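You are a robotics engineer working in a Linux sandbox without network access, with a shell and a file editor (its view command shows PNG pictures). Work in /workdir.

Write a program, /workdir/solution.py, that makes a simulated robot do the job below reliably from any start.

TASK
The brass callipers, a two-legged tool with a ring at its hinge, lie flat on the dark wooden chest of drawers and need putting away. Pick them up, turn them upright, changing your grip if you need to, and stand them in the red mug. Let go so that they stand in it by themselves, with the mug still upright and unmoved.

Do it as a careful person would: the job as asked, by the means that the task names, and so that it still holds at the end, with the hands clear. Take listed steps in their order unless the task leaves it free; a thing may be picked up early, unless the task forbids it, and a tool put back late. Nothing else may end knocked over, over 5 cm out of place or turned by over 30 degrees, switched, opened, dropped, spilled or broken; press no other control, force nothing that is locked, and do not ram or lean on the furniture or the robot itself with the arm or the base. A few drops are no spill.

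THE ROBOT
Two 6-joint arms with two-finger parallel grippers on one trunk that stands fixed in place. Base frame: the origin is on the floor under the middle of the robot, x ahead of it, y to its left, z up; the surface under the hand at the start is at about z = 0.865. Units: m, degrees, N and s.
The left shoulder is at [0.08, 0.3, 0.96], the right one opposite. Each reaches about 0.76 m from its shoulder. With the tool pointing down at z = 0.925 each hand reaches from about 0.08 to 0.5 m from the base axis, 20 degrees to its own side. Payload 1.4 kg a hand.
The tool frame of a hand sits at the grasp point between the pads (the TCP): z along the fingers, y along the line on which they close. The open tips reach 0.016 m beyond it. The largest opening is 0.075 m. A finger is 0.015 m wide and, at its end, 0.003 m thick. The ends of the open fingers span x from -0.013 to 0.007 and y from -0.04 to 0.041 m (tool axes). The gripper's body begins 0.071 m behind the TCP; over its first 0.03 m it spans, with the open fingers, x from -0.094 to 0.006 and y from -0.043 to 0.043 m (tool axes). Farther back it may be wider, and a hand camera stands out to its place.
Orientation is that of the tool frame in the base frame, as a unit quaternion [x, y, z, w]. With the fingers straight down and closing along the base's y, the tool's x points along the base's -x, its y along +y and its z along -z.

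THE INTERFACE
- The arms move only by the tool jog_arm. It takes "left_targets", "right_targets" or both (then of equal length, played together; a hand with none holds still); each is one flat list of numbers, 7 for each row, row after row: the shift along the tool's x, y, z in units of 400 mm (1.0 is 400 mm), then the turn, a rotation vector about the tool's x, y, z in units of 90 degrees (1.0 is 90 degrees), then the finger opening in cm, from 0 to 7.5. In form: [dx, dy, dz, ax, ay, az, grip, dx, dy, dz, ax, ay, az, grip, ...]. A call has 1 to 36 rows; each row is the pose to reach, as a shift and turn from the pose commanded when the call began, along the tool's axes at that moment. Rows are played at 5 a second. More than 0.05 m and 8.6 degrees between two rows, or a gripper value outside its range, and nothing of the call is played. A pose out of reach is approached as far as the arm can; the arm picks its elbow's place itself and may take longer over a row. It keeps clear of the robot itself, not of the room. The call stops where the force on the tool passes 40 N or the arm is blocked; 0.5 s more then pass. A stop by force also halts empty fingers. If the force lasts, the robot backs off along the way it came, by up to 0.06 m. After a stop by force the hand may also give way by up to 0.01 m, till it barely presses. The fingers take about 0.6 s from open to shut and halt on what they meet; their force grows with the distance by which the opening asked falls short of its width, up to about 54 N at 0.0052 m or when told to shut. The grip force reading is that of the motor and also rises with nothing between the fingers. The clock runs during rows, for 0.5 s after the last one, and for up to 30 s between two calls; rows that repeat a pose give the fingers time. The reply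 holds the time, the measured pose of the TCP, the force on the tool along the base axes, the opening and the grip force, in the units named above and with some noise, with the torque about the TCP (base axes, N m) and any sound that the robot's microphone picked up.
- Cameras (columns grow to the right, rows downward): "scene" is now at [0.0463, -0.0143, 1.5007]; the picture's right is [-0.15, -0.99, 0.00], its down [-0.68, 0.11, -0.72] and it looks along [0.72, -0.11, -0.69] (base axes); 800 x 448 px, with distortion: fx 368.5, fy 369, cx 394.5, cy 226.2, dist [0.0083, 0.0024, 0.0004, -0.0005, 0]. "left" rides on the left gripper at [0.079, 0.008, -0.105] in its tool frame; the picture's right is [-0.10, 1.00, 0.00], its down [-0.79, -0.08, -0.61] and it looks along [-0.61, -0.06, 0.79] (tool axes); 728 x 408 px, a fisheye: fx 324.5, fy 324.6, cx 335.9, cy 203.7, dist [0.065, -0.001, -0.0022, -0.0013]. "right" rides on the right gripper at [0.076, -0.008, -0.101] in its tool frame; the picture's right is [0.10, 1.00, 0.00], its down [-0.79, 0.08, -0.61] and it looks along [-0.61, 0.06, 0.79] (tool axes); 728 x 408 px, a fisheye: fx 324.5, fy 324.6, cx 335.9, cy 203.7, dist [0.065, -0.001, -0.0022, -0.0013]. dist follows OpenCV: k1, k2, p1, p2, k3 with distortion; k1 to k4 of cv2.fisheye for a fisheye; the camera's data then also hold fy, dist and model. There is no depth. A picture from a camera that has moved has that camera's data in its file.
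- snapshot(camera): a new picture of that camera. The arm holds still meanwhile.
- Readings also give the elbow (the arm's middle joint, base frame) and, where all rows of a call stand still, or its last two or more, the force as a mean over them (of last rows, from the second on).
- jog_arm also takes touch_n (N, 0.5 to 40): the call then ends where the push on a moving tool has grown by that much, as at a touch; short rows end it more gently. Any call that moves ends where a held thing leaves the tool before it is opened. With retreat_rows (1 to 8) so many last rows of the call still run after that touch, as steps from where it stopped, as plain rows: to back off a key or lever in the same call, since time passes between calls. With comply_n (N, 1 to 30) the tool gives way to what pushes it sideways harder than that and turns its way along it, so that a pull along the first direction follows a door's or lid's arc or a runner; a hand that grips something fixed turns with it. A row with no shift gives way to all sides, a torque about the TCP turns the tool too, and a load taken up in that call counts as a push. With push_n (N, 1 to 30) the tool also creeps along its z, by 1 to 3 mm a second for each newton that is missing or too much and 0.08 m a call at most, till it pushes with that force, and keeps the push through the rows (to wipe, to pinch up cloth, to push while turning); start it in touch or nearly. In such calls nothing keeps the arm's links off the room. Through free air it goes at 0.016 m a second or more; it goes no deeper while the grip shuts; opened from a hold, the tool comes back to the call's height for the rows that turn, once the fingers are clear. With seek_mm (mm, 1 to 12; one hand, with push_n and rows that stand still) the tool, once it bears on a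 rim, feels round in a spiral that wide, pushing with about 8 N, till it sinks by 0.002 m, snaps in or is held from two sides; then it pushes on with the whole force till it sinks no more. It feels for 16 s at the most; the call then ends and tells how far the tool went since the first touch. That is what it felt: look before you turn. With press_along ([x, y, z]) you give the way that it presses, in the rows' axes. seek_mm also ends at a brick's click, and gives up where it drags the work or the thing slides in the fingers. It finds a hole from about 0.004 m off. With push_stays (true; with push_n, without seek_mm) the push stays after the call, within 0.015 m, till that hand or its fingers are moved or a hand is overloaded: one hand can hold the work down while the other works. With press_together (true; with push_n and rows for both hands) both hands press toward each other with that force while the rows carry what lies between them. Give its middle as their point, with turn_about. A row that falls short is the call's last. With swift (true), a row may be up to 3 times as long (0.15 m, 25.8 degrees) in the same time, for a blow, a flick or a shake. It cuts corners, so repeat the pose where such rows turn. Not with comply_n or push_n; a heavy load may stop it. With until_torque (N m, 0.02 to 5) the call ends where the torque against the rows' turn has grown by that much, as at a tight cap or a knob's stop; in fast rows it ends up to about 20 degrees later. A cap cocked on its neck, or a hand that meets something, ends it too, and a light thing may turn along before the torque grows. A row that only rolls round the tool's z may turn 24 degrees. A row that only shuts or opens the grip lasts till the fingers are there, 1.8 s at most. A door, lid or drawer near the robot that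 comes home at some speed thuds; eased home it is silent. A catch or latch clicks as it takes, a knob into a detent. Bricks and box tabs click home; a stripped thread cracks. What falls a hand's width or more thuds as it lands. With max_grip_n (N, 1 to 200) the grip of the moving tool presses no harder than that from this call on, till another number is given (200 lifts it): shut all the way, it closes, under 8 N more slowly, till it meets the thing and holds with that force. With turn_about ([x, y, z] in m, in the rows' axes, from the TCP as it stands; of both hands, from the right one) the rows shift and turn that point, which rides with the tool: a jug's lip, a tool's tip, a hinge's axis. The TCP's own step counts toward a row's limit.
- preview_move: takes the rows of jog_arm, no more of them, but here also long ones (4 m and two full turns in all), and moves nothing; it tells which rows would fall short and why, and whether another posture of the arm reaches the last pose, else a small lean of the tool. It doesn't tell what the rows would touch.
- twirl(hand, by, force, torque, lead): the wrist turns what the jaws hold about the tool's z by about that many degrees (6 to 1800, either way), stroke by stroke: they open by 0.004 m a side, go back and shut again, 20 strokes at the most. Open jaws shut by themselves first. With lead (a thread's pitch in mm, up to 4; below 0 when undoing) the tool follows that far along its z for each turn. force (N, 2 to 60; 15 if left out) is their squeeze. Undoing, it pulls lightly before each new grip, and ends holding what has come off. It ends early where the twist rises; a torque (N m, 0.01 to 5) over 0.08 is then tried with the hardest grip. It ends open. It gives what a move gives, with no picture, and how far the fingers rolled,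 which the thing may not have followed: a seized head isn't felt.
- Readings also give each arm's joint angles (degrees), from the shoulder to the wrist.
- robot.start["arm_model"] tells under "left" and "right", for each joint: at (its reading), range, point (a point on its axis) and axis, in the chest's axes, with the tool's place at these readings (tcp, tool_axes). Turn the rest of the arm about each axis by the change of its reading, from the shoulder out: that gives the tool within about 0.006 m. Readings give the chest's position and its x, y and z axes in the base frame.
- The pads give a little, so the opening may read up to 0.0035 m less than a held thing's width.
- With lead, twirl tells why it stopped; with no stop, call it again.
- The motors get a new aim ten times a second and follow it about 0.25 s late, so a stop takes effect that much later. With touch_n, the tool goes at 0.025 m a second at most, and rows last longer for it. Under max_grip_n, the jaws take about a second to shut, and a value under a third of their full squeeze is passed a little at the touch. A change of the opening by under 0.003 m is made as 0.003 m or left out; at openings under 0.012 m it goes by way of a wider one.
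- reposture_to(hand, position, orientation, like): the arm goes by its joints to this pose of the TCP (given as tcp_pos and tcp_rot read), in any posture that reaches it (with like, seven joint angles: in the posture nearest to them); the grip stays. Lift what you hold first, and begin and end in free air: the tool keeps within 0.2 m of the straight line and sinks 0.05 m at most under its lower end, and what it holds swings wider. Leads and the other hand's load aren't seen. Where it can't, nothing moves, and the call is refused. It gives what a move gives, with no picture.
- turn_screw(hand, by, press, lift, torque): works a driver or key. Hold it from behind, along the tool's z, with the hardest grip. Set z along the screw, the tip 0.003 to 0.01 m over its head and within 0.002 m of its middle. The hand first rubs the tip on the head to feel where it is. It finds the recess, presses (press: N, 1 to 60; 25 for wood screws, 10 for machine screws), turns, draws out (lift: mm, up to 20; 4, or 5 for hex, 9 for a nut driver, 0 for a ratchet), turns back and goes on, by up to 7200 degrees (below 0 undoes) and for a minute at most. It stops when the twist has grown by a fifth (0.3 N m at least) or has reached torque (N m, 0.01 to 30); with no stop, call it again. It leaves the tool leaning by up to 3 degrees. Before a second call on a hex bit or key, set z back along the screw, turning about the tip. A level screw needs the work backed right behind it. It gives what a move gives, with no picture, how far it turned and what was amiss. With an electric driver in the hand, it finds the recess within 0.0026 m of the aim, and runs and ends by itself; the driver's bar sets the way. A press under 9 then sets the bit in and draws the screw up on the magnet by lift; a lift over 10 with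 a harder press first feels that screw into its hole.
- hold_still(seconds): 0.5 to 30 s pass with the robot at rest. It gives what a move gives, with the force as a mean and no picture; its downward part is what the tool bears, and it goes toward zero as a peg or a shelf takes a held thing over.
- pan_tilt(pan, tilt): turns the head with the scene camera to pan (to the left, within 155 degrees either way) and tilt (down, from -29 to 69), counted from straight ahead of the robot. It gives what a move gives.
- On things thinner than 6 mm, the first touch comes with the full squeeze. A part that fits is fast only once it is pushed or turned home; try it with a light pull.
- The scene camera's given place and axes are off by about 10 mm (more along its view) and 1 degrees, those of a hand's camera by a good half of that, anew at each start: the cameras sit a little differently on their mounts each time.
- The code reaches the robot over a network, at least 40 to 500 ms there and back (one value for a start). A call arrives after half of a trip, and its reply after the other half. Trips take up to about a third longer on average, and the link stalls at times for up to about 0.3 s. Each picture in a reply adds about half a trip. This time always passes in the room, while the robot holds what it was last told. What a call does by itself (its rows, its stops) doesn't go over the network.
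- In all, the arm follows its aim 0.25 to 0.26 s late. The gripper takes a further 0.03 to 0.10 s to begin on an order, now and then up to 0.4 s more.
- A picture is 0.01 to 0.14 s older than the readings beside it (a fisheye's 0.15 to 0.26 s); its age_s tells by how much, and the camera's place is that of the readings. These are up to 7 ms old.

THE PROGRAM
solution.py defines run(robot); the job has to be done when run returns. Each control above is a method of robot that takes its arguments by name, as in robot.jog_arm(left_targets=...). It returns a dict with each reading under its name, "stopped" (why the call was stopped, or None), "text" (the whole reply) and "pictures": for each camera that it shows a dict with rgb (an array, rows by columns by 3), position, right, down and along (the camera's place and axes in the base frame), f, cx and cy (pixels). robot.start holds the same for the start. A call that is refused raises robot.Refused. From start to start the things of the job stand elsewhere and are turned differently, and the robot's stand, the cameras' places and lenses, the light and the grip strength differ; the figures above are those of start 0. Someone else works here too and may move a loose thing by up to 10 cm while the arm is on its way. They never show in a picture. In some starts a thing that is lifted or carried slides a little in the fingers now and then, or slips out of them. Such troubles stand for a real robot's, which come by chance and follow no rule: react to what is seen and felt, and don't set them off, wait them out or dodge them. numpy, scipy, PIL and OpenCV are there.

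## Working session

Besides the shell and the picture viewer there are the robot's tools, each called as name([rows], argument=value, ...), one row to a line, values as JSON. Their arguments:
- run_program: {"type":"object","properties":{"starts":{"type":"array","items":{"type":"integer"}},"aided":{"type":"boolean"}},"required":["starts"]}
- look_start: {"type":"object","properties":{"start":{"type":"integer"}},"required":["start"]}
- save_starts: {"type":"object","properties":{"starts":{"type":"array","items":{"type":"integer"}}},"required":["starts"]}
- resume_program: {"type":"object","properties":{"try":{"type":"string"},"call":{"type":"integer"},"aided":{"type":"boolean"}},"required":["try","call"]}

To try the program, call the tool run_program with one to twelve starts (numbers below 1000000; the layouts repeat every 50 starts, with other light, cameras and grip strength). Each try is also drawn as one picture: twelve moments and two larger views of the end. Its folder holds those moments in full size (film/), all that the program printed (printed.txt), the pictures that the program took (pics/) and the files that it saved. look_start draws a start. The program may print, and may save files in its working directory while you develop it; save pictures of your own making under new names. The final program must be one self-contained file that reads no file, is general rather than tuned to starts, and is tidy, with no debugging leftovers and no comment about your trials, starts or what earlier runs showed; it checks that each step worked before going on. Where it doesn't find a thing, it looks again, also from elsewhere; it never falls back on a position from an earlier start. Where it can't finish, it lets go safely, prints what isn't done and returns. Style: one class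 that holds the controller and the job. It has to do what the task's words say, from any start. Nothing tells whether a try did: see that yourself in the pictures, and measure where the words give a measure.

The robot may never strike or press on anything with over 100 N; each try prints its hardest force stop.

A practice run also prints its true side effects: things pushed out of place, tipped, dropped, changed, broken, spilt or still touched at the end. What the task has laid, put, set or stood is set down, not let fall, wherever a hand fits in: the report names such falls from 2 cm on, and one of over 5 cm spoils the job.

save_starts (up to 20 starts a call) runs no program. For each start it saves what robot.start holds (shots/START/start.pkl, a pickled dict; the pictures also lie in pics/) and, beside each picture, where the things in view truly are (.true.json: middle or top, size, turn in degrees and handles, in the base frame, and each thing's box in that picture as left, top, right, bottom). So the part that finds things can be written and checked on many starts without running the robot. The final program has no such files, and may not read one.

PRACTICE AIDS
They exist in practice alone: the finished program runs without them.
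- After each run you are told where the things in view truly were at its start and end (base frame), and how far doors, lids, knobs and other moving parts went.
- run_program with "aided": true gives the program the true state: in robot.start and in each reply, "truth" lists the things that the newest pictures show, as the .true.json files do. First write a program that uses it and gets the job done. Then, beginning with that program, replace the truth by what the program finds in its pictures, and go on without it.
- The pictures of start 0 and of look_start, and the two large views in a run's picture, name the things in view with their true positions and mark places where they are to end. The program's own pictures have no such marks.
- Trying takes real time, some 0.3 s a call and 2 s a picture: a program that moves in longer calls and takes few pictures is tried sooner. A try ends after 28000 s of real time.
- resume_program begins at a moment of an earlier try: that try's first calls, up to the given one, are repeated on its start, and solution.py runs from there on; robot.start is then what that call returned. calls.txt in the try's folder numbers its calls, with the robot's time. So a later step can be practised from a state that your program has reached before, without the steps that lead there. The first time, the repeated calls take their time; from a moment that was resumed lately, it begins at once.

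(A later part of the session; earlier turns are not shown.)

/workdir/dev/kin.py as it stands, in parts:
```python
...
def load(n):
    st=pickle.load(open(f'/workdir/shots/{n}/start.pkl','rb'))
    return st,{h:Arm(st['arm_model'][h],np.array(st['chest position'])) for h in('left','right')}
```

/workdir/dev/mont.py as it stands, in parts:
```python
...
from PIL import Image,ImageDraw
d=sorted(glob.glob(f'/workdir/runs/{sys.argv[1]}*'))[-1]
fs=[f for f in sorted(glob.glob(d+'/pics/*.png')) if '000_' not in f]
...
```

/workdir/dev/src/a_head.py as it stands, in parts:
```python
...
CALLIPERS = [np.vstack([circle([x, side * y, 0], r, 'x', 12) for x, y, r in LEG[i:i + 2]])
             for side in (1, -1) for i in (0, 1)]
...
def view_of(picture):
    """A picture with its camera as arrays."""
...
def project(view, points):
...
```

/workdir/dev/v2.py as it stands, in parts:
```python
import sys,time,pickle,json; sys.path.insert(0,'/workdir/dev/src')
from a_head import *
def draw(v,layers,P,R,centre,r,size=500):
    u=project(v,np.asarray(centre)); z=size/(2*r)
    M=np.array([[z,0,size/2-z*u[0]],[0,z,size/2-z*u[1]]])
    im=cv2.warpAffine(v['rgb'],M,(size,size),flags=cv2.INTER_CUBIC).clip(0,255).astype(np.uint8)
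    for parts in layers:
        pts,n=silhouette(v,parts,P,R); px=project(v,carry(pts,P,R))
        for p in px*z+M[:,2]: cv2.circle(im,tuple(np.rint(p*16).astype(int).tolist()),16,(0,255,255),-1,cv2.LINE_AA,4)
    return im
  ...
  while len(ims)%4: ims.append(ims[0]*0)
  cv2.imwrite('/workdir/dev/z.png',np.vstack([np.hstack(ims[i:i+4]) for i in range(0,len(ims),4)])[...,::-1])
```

```bash
cd /workdir; grep -n -v '^#[0-9]* t' runs/010_start0/log.txt | cut -c1-200 | head -150
```

```text
5:#5 pan_tilt {'pan': 0, 'tilt': 55}
6:#6 snap scene ((0.523, -0.020, 0.872), -90.000, 88) (0.493, 0.105, 0.872)
7:mug 0.900 [0.4907, 0.108, 0.865] (0.643, 1.000)
8:lying 0.620 [0.5636, -0.0175, 0.87] 0.651 1.000
9:plan 1.252 (right, [-90.0, -20.0, 0.0]mm, 0, 10) [[0.5636, -0.0175, 0.87], [0.5636, -0.0175, 0.87], [0.4586, -0.0925, 0.87]] [0.6505, 0.6505] edge 0.306
11:#8 snap scene ((0.523, -0.020, 0.872), -90.000, 88) (0.493, 0.105, 0.872)
12:mug 0.880 [0.4907, 0.1082, 0.865] (0.634, 1.000)
13:#9 snap right ((0.523, -0.020, 0.872), -90.000, 88) (0.493, 0.105, 0.872)
14:mount [-8.8, -3.6, 15.7]mm
15:inspect 0.810 [0.5672, -0.0177, 0.8712] [-0.9, -3.1, -0.4] 0.924
16:agree [3.6, -0.0, -0.0]mm -0.335
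28:#21 snap scene ((0.432, -0.086, 0.870), -90.000, 90) (0.493, 0.105, 0.872)
29:mug 0.910 [0.4943, 0.108, 0.865] (0.660, 1.000)
30:lying 0.630 [0.4742, -0.0848, 0.87] 0.342 1.000
33:#24 snap scene ((0.432, -0.086, 0.870), -90.000, 90) (0.493, 0.105, 0.872)
34:mug 0.910 [0.4944, 0.108, 0.865] (0.658, 1.000)
35:#25 snap right ((0.432, -0.086, 0.870), -90.000, 90) (0.493, 0.105, 0.872)
36:inspect 0.750 [0.4715, -0.0841, 0.8664] [-0.1453, 0.9728, -0.0907] 0.982
37:agree [-2.7, 0.8, -0.0]mm -0.092
40:#28 snap right ((0.432, -0.086, 0.870), -90.000, 90) (0.493, 0.105, 0.872)
41:follow 0.830 [0.4683, -0.0865, 0.867] [-3.2, -2.4, 0.6]mm [-0.2434, -0.3871, -0.2094] 0.553
46:#33 snap right ((0.432, -0.086, 0.870), -90.000, 90) (0.493, 0.105, 0.872)
47:follow 0.820 [0.4662, -0.0856, 0.8697] [-2.1, 0.9, -0.4]mm [-0.5551, -0.4854, 0.1096] 0.567
48:miss [0.2, 1.6, 0.4]mm
55:#40 snap scene ((0.497, 0.121, 1.091), -20.000, 11) (0.493, 0.105, 0.872)
56:mug 0.890 [0.4913, 0.1089, 0.865] (0.656, 0.974)
57:held scene ([-11.2, 4.0, -2.5]mm, [0.6, 3.6, -0.4], 0.751)
58:#41 snap left ((0.497, 0.121, 1.091), -20.000, 11) (0.493, 0.105, 0.872)
59:mug 0.890 [0.4886, 0.1064, 0.8765] (0.607, 1.000)
60:held left ([8.4, -3.4, -6.0]mm, [1.1, -5.4, 1.2], 0.894)
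61:tips [-12.3, 3.0, 42.2]mm axis [0.0635, 0.1661, 0.9841] hinge in tool [-1.2, 14.7, 8.3]mm
62:aim [0.3, 12.5, 42.2]mm 0.962
65:#44 snap scene ((0.506, 0.120, 1.080), -20.000, 11) (0.493, 0.105, 0.872)
66:mug 0.900 [0.4913, 0.1088, 0.865] (0.663, 0.974)
67:held scene ([3.2, 3.2, -3.2]mm, [2.0, -1.8, 0.5], 0.822)
68:#45 snap left ((0.506, 0.120, 1.080), -20.000, 11) (0.493, 0.105, 0.872)
69:mug 0.890 [0.4883, 0.1065, 0.8768] (0.610, 1.000)
70:held left ([19.8, -5.3, -6.4]mm, [-0.5, -6.9, 1.8], 0.904)
71:tips [-1.3, 1.7, 32.6]mm axis [-0.0162, 0.1526, 0.9882] hinge in tool [-3.2, 25.1, 5.3]mm
72:aim [3.1, 1.8, 32.6]mm 5.258
76:#49 snap scene ((0.515, 0.117, 1.054), -22.000, 16) (0.493, 0.105, 0.872)
77:mug 0.900 [0.4911, 0.1088, 0.865] (0.675, 0.989)
78:held scene ([6.2, 0.5, -2.8]mm, [2.5, -1.9, 0.3], 0.814)
79:#50 snap left ((0.515, 0.117, 1.054), -22.000, 16) (0.493, 0.105, 0.872)
80:mug 0.890 [0.4885, 0.1063, 0.8764] (0.610, 0.955)
81:held left ([-1.4, 1.1, -0.4]mm, [1.2, 3.9, -1.2], 0.823)
82:tips [3.7, -2.6, 7.0]mm axis [0.0954, 0.1492, 0.9842] hinge in tool [-1.8, 17.1, 3.9]mm
83:aim [0.9, -4.4, 7.0]mm 2.194
87:#54 snap scene ((0.514, 0.115, 1.054), -23.000, 17) (0.493, 0.105, 0.872)
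88:mug 0.900 [0.491, 0.1088, 0.865] (0.664, 0.966)
89:held scene ([8.4, 0.0, -3.9]mm, [1.0, -5.0, 0.7], 0.830)
90:#55 snap left ((0.514, 0.115, 1.055), -23.000, 17) (0.493, 0.105, 0.872)
91:mug 0.880 [0.4882, 0.1065, 0.8766] (0.608, 0.955)
92:held left ([5.6, -3.9, -1.7]mm, [-2.4, -2.8, 0.1], 0.827)
93:tips [1.9, -4.7, 9.1]mm axis [0.0365, 0.168, 0.9851] hinge in tool [-2.0, 22.7, 1.4]mm
94:aim [-1.7, -3.5, 9.1]mm 2.079
96:#57 snap scene ((0.511, 0.117, 1.057), -23.000, 17) (0.493, 0.105, 0.872)
97:mug 0.910 [0.4912, 0.1087, 0.865] (0.630, 1.000)
98:held scene ([8.6, 3.0, -6.1]mm, [4.4, -6.7, 0.2], 0.849)
99:#58 snap left ((0.511, 0.117, 1.057), -23.000, 17) (0.493, 0.105, 0.872)
100:mug 0.890 [0.4883, 0.1064, 0.8764] (0.595, 0.970)
101:held left ([8.0, -4.7, -4.5]mm, [-3.1, -3.4, 0.5], 0.818)
102:tips [-0.1, -2.9, 13.2]mm axis [-0.0546, 0.1571, 0.9861] hinge in tool [-1.3, 32.8, -4.0]mm
103:aim [-0.8, -0.9, 13.2]mm 7.332
107:#62 snap scene ((0.520, 0.122, 1.052), -24.000, 24) (0.493, 0.105, 0.872)
108:mug 0.900 [0.4912, 0.1087, 0.865] (0.665, 0.974)
109:held scene ([10.7, 7.0, -4.0]mm, [5.1, -5.5, 2.3], 0.752)
110:#63 snap left ((0.520, 0.122, 1.052), -24.000, 24) (0.493, 0.105, 0.872)
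111:mug 0.880 [0.4881, 0.1067, 0.8767] (0.594, 0.956)
112:held left ([-4.3, -2.0, -15.2]mm, [-3.6, 0.8, 0.7], 0.740)
113:tips [1.8, 0.2, 2.1]mm axis [0.0335, 0.1683, 0.9852] hinge in tool [7.5, 33.6, -1.8]mm
119:#69 snap scene ((0.525, 0.114, 1.097), -34.000, 26) (0.493, 0.105, 0.872)
120:mug 0.890 [0.4914, 0.1088, 0.865] (0.628, 1.000)
121:held scene ([-6.8, -1.4, 4.9]mm, [3.3, 5.5, -2.4], 0.853)
122:#70 snap left ((0.525, 0.114, 1.097), -34.000, 26) (0.493, 0.105, 0.872)
123:mug 0.890 [0.4879, 0.1061, 0.8769] (0.594, 1.000)
124:held left ([17.2, -6.9, 22.1]mm, [-3.6, -2.0, 2.7], 0.652)
125:tips [-18.6, -0.5, 73.9]mm axis [0.1277, 0.1648, 0.978] hinge in tool [-10.9, 50.7, -14.8]mm
126:aim [-7.9, 15.8, 73.9]mm 1.870
130:#74 snap scene ((0.540, 0.115, 1.052), -34.000, 26) (0.493, 0.105, 0.872)
131:mug 0.900 [0.4913, 0.1089, 0.865] (0.662, 1.000)
132:held scene ([6.2, -0.2, -7.0]mm, [6.0, -4.0, 0.5], 0.835)
133:#75 snap left ((0.540, 0.115, 1.052), -34.000, 26) (0.493, 0.105, 0.872)
134:mug 0.890 [0.488, 0.106, 0.8767] (0.591, 0.985)
135:held left ([3.8, -1.0, -27.2]mm, [-2.9, -4.7, -0.3], 0.756)
136:tips [13.8, -2.0, 2.8]mm axis [0.0555, 0.1359, 0.9892] hinge in tool [10.6, 38.4, -8.0]mm
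142:#81 snap scene ((0.533, 0.110, 1.092), -44.000, 29) (0.493, 0.105, 0.872)
143:mug 0.900 [0.4914, 0.1087, 0.865] (0.659, 1.000)
144:held scene ([4.2, 1.6, 1.1]mm, [6.7, -1.0, -3.2], 0.829)
145:#82 snap left ((0.533, 0.110, 1.093), -44.000, 29) (0.493, 0.105, 0.872)
146:mug 0.890 [0.4882, 0.1065, 0.8771] (0.613, 1.000)
147:held left ([5.1, -8.6, -9.2]mm, [-3.7, -3.4, -1.3], 0.684)
148:tips [0.3, -4.1, 44.0]mm axis [0.0844, 0.1206, 0.9891] hinge in tool [13.8, 37.0, -13.9]mm
159:SETBACK no clear way for the right hand
163:#96 snap scene ((0.438, -0.077, 0.870), -92.000, 90) (0.493, 0.105, 0.872)
164:mug 0.890 [0.4916, 0.1089, 0.865] (0.629, 1.000)
165:lying 0.620 [0.4768, -0.0764, 0.87] -1.782 0.993
167:#98 snap scene ((0.438, -0.077, 0.870), -92.000, 90) (0.493, 0.105, 0.872)
168:mug 0.890 [0.4917, 0.109, 0.865] (0.640, 1.000)
169:#99 snap right ((0.438, -0.077, 0.870), -92.000, 90) (0.493, 0.105, 0.872)
170:inspect 0.730 [0.4771, -0.077, 0.8668] [-0.3047, 0.814, -0.2911] 0.961
171:agree [0.3, -0.4, -0.0]mm -0.293
174:#102 snap right ((0.438, -0.077, 0.870), -92.000, 90) (0.493, 0.105, 0.872)
175:follow 0.850 [0.4742, -0.0791, 0.867] [-3.0, -2.1, 0.2]mm [-0.3, -0.3631, -0.2158] 0.558
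180:#107 snap right ((0.438, -0.077, 0.870), -92.000, 90) (0.493, 0.105, 0.872)
181:follow 0.840 [0.4723, -0.0785, 0.8695] [-1.9, 0.6, -0.7]mm [-0.579, -0.2858, 0.0521] 0.557
182:miss [-0.0, 0.8, 0.7]mm
189:#114 snap scene ((0.497, 0.120, 1.094), -20.000, 11) (0.493, 0.105, 0.872)
190:mug 0.910 [0.4916, 0.1083, 0.865] (0.642, 1.000)
191:held scene ([-1.3, 4.7, -6.7]mm, [1.4, -1.7, 0.6], 0.830)
192:#115 snap left ((0.496, 0.120, 1.094), -20.000, 11) (0.493, 0.105, 0.872)
193:mug 0.880 [0.4882, 0.1063, 0.877] (0.609, 1.000)
194:held left ([-11.2, 3.4, -1.7]mm, [3.9, 3.2, -0.7], 0.865)
195:tips [-7.8, 0.4, 42.6]mm axis [0.0918, 0.138, 0.9862] hinge in tool [2.0, 3.7, 7.1]mm
196:aim [-0.5, 7.4, 42.6]mm 2.687
200:#119 snap scene ((0.501, 0.120, 1.079), -20.000, 11) (0.493, 0.105, 0.872)
201:mug 0.900 [0.4916, 0.1085, 0.865] (0.657, 0.983)
202:held scene ([5.5, 4.6, -5.6]mm, [-0.1, -5.3, 1.0], 0.828)
203:#120 snap left ((0.501, 0.120, 1.079), -20.000, 11) (0.493, 0.105, 0.872)
204:mug 0.890 [0.4884, 0.1064, 0.8768] (0.634, 0.985)
205:held left ([15.1, -5.3, -4.4]mm, [-1.6, -5.6, 1.7], 0.896)
206:tips [-4.0, 0.9, 31.2]mm axis [-0.0059, 0.1547, 0.9879] hinge in tool [-1.7, 19.8, 5.3]mm
207:aim [1.4, 4.1, 31.2]mm 4.633
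209:#122 snap scene ((0.512, 0.119, 1.058), -21.000, 15) (0.493, 0.105, 0.872)
210:mug 0.900 [0.4913, 0.1083, 0.865] (0.689, 1.000)
211:held scene ([5.4, 1.0, -1.8]mm, [1.4, -3.0, 0.9], 0.812)
212:#123 snap left ((0.512, 0.119, 1.058), -21.000, 15) (0.493, 0.105, 0.872)
213:mug 0.890 [0.4882, 0.1063, 0.8768] (0.610, 0.983)
214:held left ([-8.9, 3.1, 2.6]mm, [1.3, 6.3, -1.7], 0.819)
215:tips [4.2, -2.4, 9.6]mm axis [0.0916, 0.1552, 0.9836] hinge in tool [-0.5, 12.2, 4.8]mm
216:aim [1.3, -4.8, 9.6]mm 1.894
220:#127 snap scene ((0.510, 0.116, 1.056), -22.000, 16) (0.493, 0.105, 0.872)
221:mug 0.900 [0.4914, 0.1085, 0.865] (0.663, 0.947)
222:held scene ([8.2, 0.7, -3.6]mm, [0.4, -4.8, 1.0], 0.835)
223:#128 snap left ((0.510, 0.116, 1.056), -22.000, 16) (0.493, 0.105, 0.872)
224:mug 0.890 [0.4885, 0.1064, 0.8767] (0.606, 0.984)
225:held left ([8.2, -5.1, -2.5]mm, [-2.7, -3.8, -0.1], 0.827)
226:tips [1.3, -5.3, 10.7]mm axis [0.0243, 0.1805, 0.9833] hinge in tool [-1.8, 20.2, 2.9]mm
227:aim [-2.4, -3.1, 10.7]mm 2.636
229:#130 snap scene ((0.508, 0.119, 1.056), -22.000, 16) (0.493, 0.105, 0.872)
230:mug 0.900 [0.4913, 0.1084, 0.865] (0.683, 0.947)
231:held scene ([12.9, 4.4, -7.0]mm, [4.8, -8.4, 1.7], 0.840)
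232:#131 snap left ((0.508, 0.119, 1.056), -22.000, 16) (0.493, 0.105, 0.872)
233:mug 0.890 [0.4886, 0.1063, 0.8766] (0.610, 0.970)
234:held left ([6.5, -3.8, -3.9]mm, [-2.4, -3.0, 0.5], 0.816)
235:tips [1.2, -1.6, 12.2]mm axis [-0.0772, 0.1616, 0.9838] hinge in tool [-1.4, 29.7, -3.3]mm
236:aim [0.9, -1.7, 12.2]mm 8.503
240:#135 snap scene ((0.517, 0.122, 1.052), -24.000, 23) (0.493, 0.105, 0.872)
241:mug 0.890 [0.4916, 0.1084, 0.865] (0.662, 0.947)
242:held scene ([9.3, 6.5, -5.5]mm, [4.9, -6.0, 1.3], 0.793)
```

View /workdir/runs/010_start0/film.png

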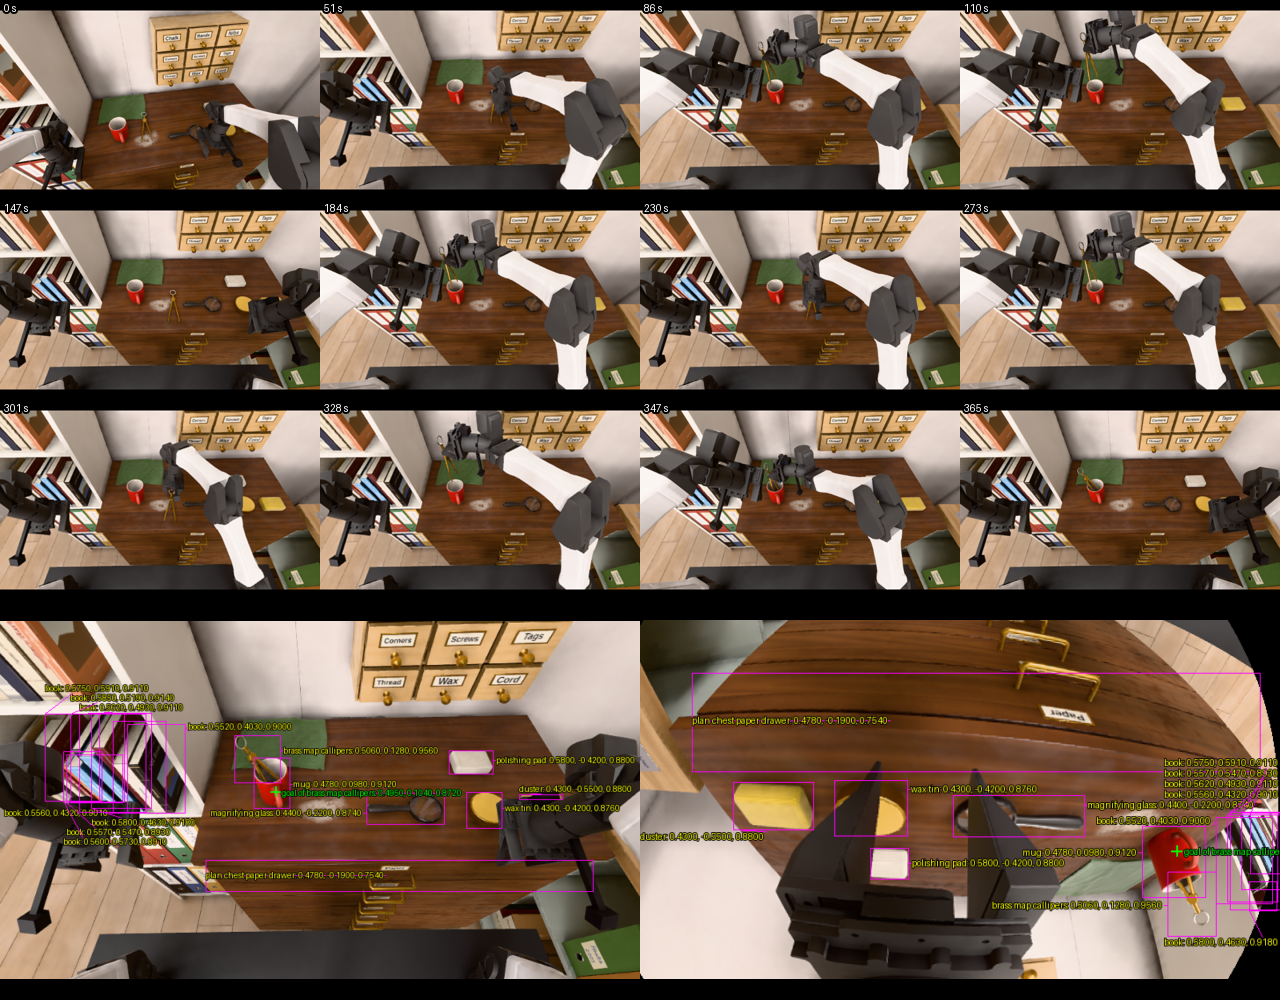

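```bash
cd /workdir; cat > dev/fits.py <<'E'
import sys,glob,pickle; sys.path.insert(0,'/workdir/dev')
from v2 import *
d=sorted(glob.glob(f'/workdir/runs/{sys.argv[1]}*'))[-1]; K=pickle.load(open(d+'/keep.pkl','rb')); ims=[]
for tag,x in K:
    if tag=='snap': last=x
    if tag=='fit':
        cam,vp,P,R,mug=x; v=view_of(last['picture']); v['pos']=vp
        ext=np.linalg.norm(project(v,P+0.05*R[:,0])-project(v,mug))
        im=draw(v,[CALLIPERS],P,R,P-0.08*R[:,0],ext*0.55,400); cv2.putText(im,str(last['n']),(4,20),0,0.6,(0,255,0),2); ims.append(im)
ims=eval('ims['+(sys.argv[2] if len(sys.argv)>2 else ':12')+']')
while len(ims)%4: ims.append(ims[0]*0)
cv2.imwrite('/workdir/dev/z.png',np.vstack([np.hstack(ims[i:i+4]) for i in range(0,len(ims),4)])[...,::-1])
E
python3 dev/fits.py 010; sed -n 49,66p runs/010_start0/log.txt | cut -c1-200
```

```text
#34 t72 r (0.467, -0.088, 0.876) err (-2.000, -2.100, 4.700) (-0.600, 0.300, -0.100) F (-1.100, -0.300, 2.600) gap 20.6 
#35 t74 r (0.467, -0.088, 0.926) err (0.700, 0.200, -11.700) (-0.700, 1.300, -0.100) F (2.500, 2.400, -1.300) gap 20.6 
#36 t78 r (0.496, 0.120, 1.149) err (2.600, -5.300, -12.600) (-1.100, 2.500, -0.800) F (-7.500, -4.800, -5.400) gap 20.6 
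#37 t79 r (0.496, 0.120, 1.139) err (3.900, -4.000, -5.900) (-0.700, 1.900, -0.800) F (2.500, -0.800, 1.900) gap 20.6 
#38 t80 r (0.496, 0.120, 1.139) err (2.100, 0.800, -9.200) (-0.100, 0.600, 0.200) F (2.600, 0.500, 0.800) gap 20.6 
#39 t82 l (0.350, 0.160, 1.086) err (-3.200, 2.200, -1.700) (0.200, 0.700, -0.100) F (-3.700, 3.100, -4.900) gap 74.9 
#40 snap scene ((0.497, 0.121, 1.091), -20.000, 11) (0.493, 0.105, 0.872)
mug 0.890 [0.4913, 0.1089, 0.865] (0.656, 0.974)
held scene ([-11.2, 4.0, -2.5]mm, [0.6, 3.6, -0.4], 0.751)
#41 snap left ((0.497, 0.121, 1.091), -20.000, 11) (0.493, 0.105, 0.872)
mug 0.890 [0.4886, 0.1064, 0.8765] (0.607, 1.000)
held left ([8.4, -3.4, -6.0]mm, [1.1, -5.4, 1.2], 0.894)
tips [-12.3, 3.0, 42.2]mm axis [0.0635, 0.1661, 0.9841] hinge in tool [-1.2, 14.7, 8.3]mm
aim [0.3, 12.5, 42.2]mm 0.962
#42 t85 r (0.509, 0.116, 1.117) err (-6.700, 2.600, 14.200) (1.000, -1.200, 0.500) F (-1.900, 0.300, 0.400) gap 20.6 
#43 t86 r (0.509, 0.116, 1.117) err (-0.300, 0.600, 0.600) (0.100, -0.100, 0.000) F (-1.500, -0.300, -0.800) gap 20.6 
#44 snap scene ((0.506, 0.120, 1.080), -20.000, 11) (0.493, 0.105, 0.872)
mug 0.900 [0.4913, 0.1088, 0.865] (0.663, 0.974)
```

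View /workdir/dev/z.png

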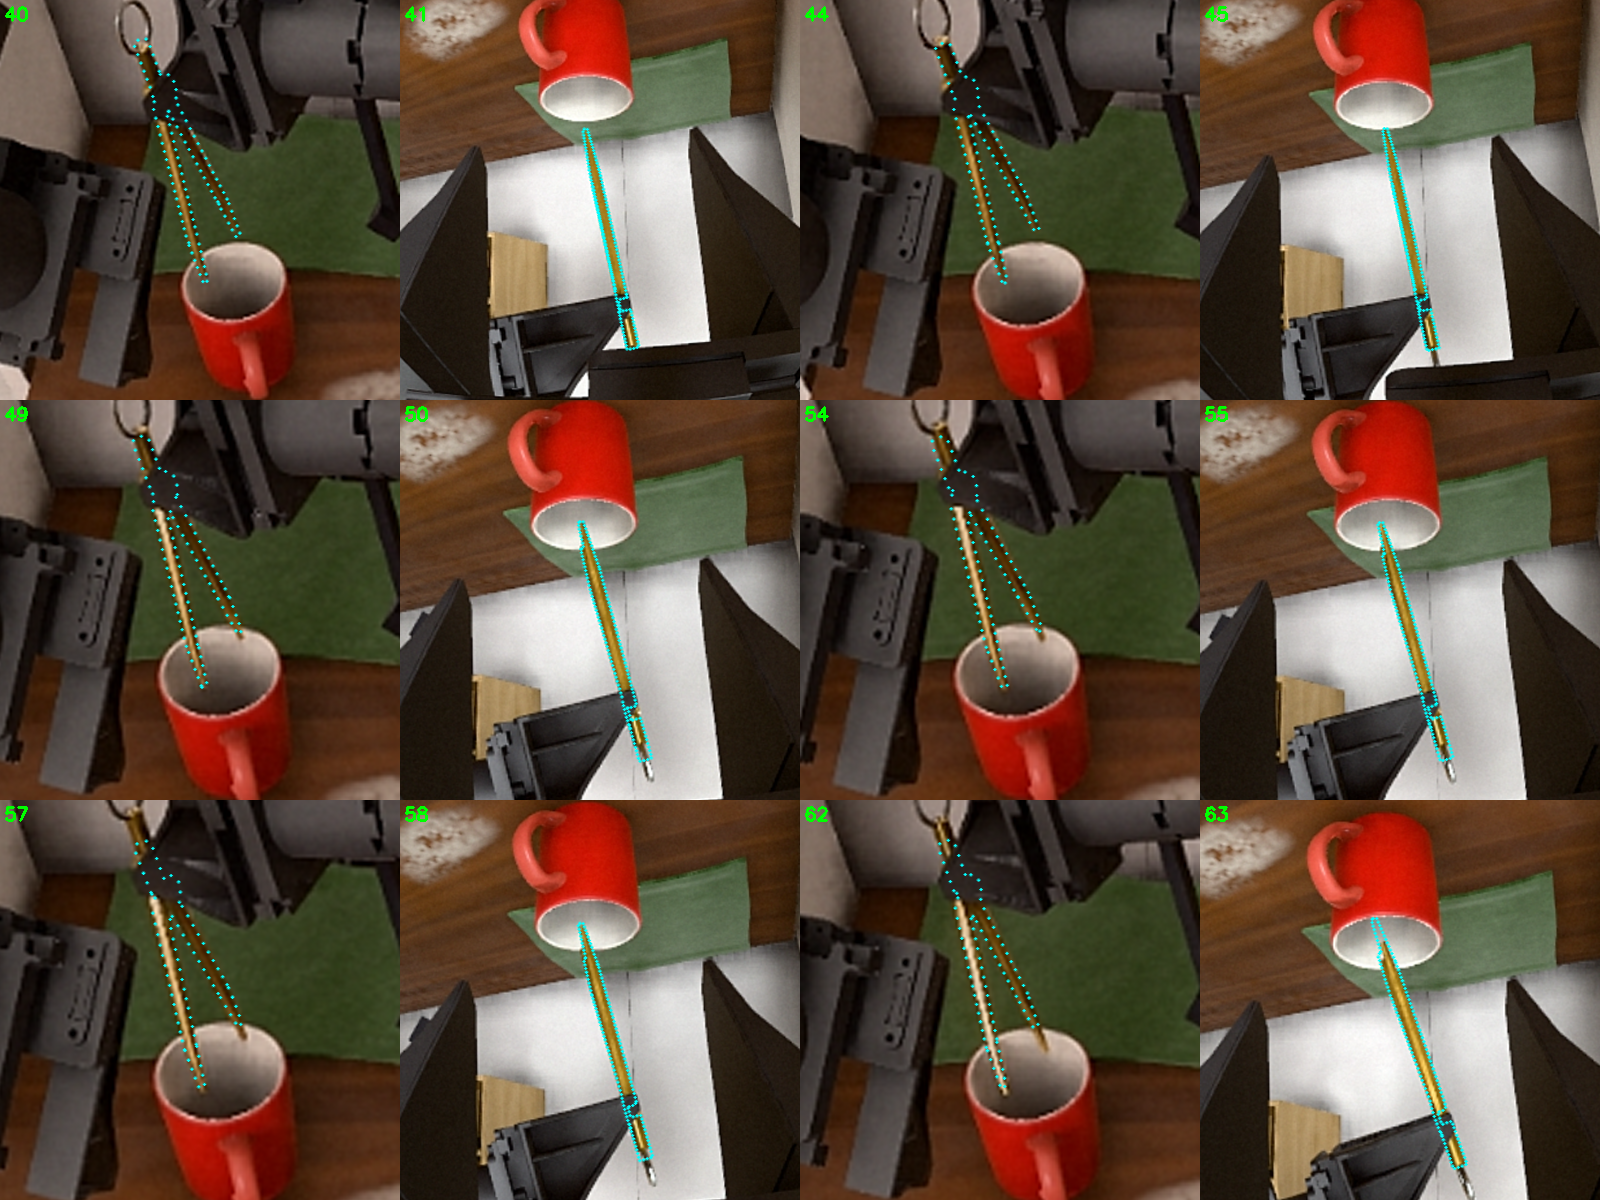

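```bash
cd /workdir; tail -42 runs/010_start0/log.txt | cut -c1-190; sed -n 1,48p runs/010_start0/log.txt | grep '^#[0-9]* t' | cut -c1-150
```

```text
held scene ([5.7, 2.4, -3.3]mm, [0.6, -4.5, 0.6], 0.841)
#255 snap left ((0.502, 0.121, 1.081), -20.000, 12) (0.493, 0.105, 0.872)
mug 0.890 [0.4881, 0.1068, 0.8771] (0.612, 1.000)
held left ([8.5, -3.2, -0.7]mm, [-2.0, -3.9, 1.1], 0.832)
tips [-0.8, -0.1, 33.9]mm axis [-0.0588, 0.1726, 0.9832] hinge in tool [-1.4, 19.5, 3.1]mm
aim [1.6, 0.7, 33.9]mm 7.439
#256 t337 r (0.518, 0.119, 1.096) err (-2.500, 3.500, -3.100) (-0.500, -0.800, 0.400) F (-5.000, -3.000, -2.000) gap 20.6 
#257 t339 r (0.518, 0.119, 1.096) err (1.400, -0.400, -2.200) (-0.000, 0.200, -0.100) F (-2.600, -1.300, -1.900) gap 20.6 
#258 t340 r (0.518, 0.119, 1.096) err (1.300, -0.300, -2.100) (-0.100, 0.300, -0.100) F (-2.000, -0.900, -1.300) gap 20.6 
#259 snap scene ((0.513, 0.120, 1.055), -22.000, 17) (0.493, 0.105, 0.872)
mug 0.890 [0.493, 0.1076, 0.865] (0.663, 0.947)
held scene ([0.3, 0.9, -2.0]mm, [0.7085, -0.2881, 0.3297], 0.852)
#260 snap left ((0.513, 0.120, 1.055), -22.000, 17) (0.493, 0.105, 0.872)
mug 0.900 [0.4881, 0.1067, 0.8769] (0.623, 0.955)
held left ([9.5, -2.9, -4.8]mm, [-2.3, -3.9, 0.6], 0.854)
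tips [-0.5, -1.3, 10.0]mm axis [0.039, 0.1934, 0.9803] hinge in tool [-0.6, 25.5, 3.7]mm
aim [0.6, -0.0, 10.0]mm 2.037
#261 t342 r (0.519, 0.118, 1.072) err (-0.800, -0.100, 4.200) (0.000, 0.000, 0.000) F (5.900, 3.700, 3.100) gap 20.6 
#262 t344 r (0.519, 0.118, 1.049) err (0.100, 0.100, 2.600) (0.100, -0.200, 0.000) F (-0.300, 0.400, 1.600) gap 20.6 
#263 t345 r (0.519, 0.118, 1.024) err (0.700, 0.700, 0.600) (0.200, -0.300, 0.000) F (-0.100, 0.500, 1.000) gap 20.6 
#264 t346 r (0.519, 0.118, 1.006) err (-0.200, 0.300, -0.400) (0.100, -0.100, -0.100) F (-1.100, 0.100, 2.300) gap 20.6 
#265 snap scene ((0.513, 0.119, 0.967), -22.000, 17) (0.493, 0.105, 0.872)
#266 snap left ((0.513, 0.119, 0.967), -22.000, 17) (0.493, 0.105, 0.872)
#267 t348 r (0.519, 0.118, 1.001) err (-0.100, 0.400, 3.900) (0.500, -0.500, 0.100) F (-0.400, 0.000, 3.100) gap 20.6 
#268 t349 r (0.519, 0.118, 0.996) err (-0.200, 0.800, 8.500) (0.800, -0.900, 0.200) F (-0.100, -0.400, 3.300) gap 20.6 
#269 t350 r (0.519, 0.118, 0.991) err (0.300, 1.600, 13.200) (1.300, -1.600, 0.400) F (-1.000, 0.300, 2.900) gap 20.6 
#270 t352 r (0.519, 0.118, 0.986) err (0.600, 2.900, 17.800) (1.800, -2.000, 0.400) F (-2.100, -0.800, 2.800) gap 20.6 
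#271 t353 r (0.519, 0.118, 0.981) err (1.300, 4.000, 22.200) (2.600, -2.700, 0.600) F (-1.700, -0.900, 4.100) gap 20.6 
#272 snap scene ((0.516, 0.123, 0.966), -21.000, 17) (0.495, 0.104, 0.873)
#273 snap left ((0.516, 0.123, 0.966), -21.000, 17) (0.495, 0.104, 0.873)
#274 t354 r (0.519, 0.118, 0.984) err (1.500, 3.700, 19.500) (2.600, -2.900, 0.700) F (-1.600, -0.700, 3.500) gap 20.6 
#275 t356 r (0.519, 0.118, 0.984) err (0.800, 3.200, 16.300) (2.200, -2.300, 0.600) F (0.200, 0.000, 2.600) gap 49.7 
#276 snap left ((0.506, 0.128, 0.956), -24.000, 28) (0.495, 0.104, 0.872)
#277 t358 r (0.490, 0.044, 0.999) err (2.200, 2.700, -10.400) (0.300, 0.900, -0.100) F (4.700, 2.600, 0.500) gap 49.7 
#278 t360 l (0.250, 0.360, 0.990) err (2.000, 1.300, 3.200) (0.400, -0.700, -0.100) F (-1.000, -3.400, -1.000) gap 74.9 
#279 t364 r (0.250, -0.360, 0.990) err (2.300, 1.800, -12.100) (1.200, -0.700, 0.400) F (-2.100, 3.300, -3.400) gap 49.7 
#280 t365 r (0.250, -0.360, 0.990) err (-0.100, -1.000, -3.200) (-0.300, 0.500, -0.200) F (-1.400, -0.500, -3.000) gap 49.7 
#281 snap scene ((0.506, 0.128, 0.956), -24.000, 28) (0.495, 0.104, 0.872)
mug 0.840 [0.4954, 0.107, 0.865] (0.630, 0.893)
lying 0.310 [0.6058, 0.1673, 0.8699] 34.904 0.493
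standing 0.648 (120, 15, 0, 0)
cpu 47.434
#1 t2 l (0.306, 0.298, 0.935) err (-2.000, -0.300, -3.300) (0.000, 0.800, -0.200) F (0.100, -0.300, -2.100) gap 74.9 
#2 t3 l (0.250, 0.360, 0.990) err (2.600, -0.400, 1.000) (0.500, -0.400, -0.100) F (0.500, -1.800, 0.400) gap 74.9 
#3 t5 r (0.307, -0.303, 0.935) err (-1.600, -0.200, -4.600) (0.000, 0.800, -0.000) F (-1.000, -1.100, -2.700) gap 74.9 
#4 t6 r (0.250, -0.360, 0.990) err (3.500, -0.400, 1.000) (-0.500, -0.200, 0.100) F (2.000, -1.400, 2.000) gap 74.9 
#7 t38 r (0.464, -0.019, 0.930) err (0.600, -1.300, 3.900) (0.400, -0.100, -0.100) F (-10.400, -7.600, -3.200) gap 33.6 
#10 t40 r (0.473, -0.038, 0.894) err (-0.700, 1.600, 4.800) (0.100, -0.800, -0.100) F (3.400, 2.300, 1.700) gap 33.6 
#11 t42 r (0.473, -0.038, 0.894) err (-0.500, 0.300, 0.100) (0.100, 0.300, 0.200) F (-4.200, -2.100, -0.900) gap 33.6 
#12 t43 r (0.473, -0.038, 0.872) err (0.200, -0.300, 10.000) (0.200, -0.100, 0.100) F (-1.600, 0.200, 5.000) gap 33.6 
#13 t44 r (0.473, -0.038, 0.867) err (0.200, -0.200, 15.000) (0.400, -0.200, 0.100) F (6.400, 4.700, 8.100) gap 33.6 
#14 t45 r (0.473, -0.038, 0.877) err (0.100, -0.400, 5.300) (0.400, -0.200, 0.100) F (-7.200, -4.300, 0.400) gap 33.6 
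#15 t47 r (0.473, -0.038, 0.877) err (-0.100, 0.800, 5.300) (0.600, -0.100, 0.300) F (-5.800, -3.200, 2.200) gap 7.7 
#16 t51 r (0.370, -0.114, 0.877) err (12.400, 8.700, 5.200) (1.600, -2.200, 0.100) F (5.000, 5.100, 3.500) gap 7.7 
#17 t52 r (0.370, -0.114, 0.881) err (11.100, 13.100, 1.400) (2.800, -1.800, 0.200) F (3.600, 4.700, 3.900) gap 27.6 
#18 t54 r (0.370, -0.114, 0.911) err (-3.100, 0.500, -11.700) (-0.000, 1.700, 0.100) F (0.100, 0.000, -2.300) gap 27.6 
#19 t55 r (0.370, -0.114, 0.935) err (-2.200, 0.900, -12.900) (-0.200, 1.700, 0.200) F (-1.900, -0.700, -3.400) gap 27.6 
#20 t58 r (0.250, -0.360, 0.990) err (3.800, -2.200, -4.800) (-0.500, 0.700, 0.100) F (1.000, 0.100, -1.900) gap 27.6 
#22 t62 r (0.378, -0.085, 0.931) err (1.800, -4.800, -5.800) (-0.000, -0.000, 0.300) F (-6.400, -5.400, -1.700) gap 45.8 
#23 t63 r (0.378, -0.085, 0.931) err (1.100, -1.000, -0.200) (-0.100, 0.400, -0.000) F (-3.400, -2.700, -1.700) gap 45.8 
#26 t65 r (0.471, -0.084, 0.894) err (-0.700, 3.100, 0.900) (-0.200, 0.100, -0.100) F (-12.400, -5.500, -2.100) gap 45.8 
#27 t66 r (0.471, -0.084, 0.894) err (0.500, 1.400, 0.000) (-0.200, 0.100, -0.100) F (1.000, 1.500, 0.800) gap 45.8 
#29 t67 r (0.467, -0.088, 0.894) err (-1.500, 0.900, -10.100) (-0.800, 1.300, -0.100) F (12.500, 6.100, 1.300) gap 45.8 
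#30 t68 r (0.467, -0.088, 0.872) err (-1.100, 0.700, 8.700) (-0.100, 0.100, -0.100) F (5.100, 3.200, 6.800) gap 45.8 
#31 t70 r (0.467, -0.088, 0.867) err (-1.200, 0.700, 13.400) (-0.000, -0.100, -0.100) F (8.600, 4.800, 8.600) gap 45.8 
#32 t71 r (0.467, -0.088, 0.876) err (-1.500, 0.500, 5.000) (-0.000, -0.100, -0.100) F (-8.400, -3.600, 0.400) gap 45.8 
```

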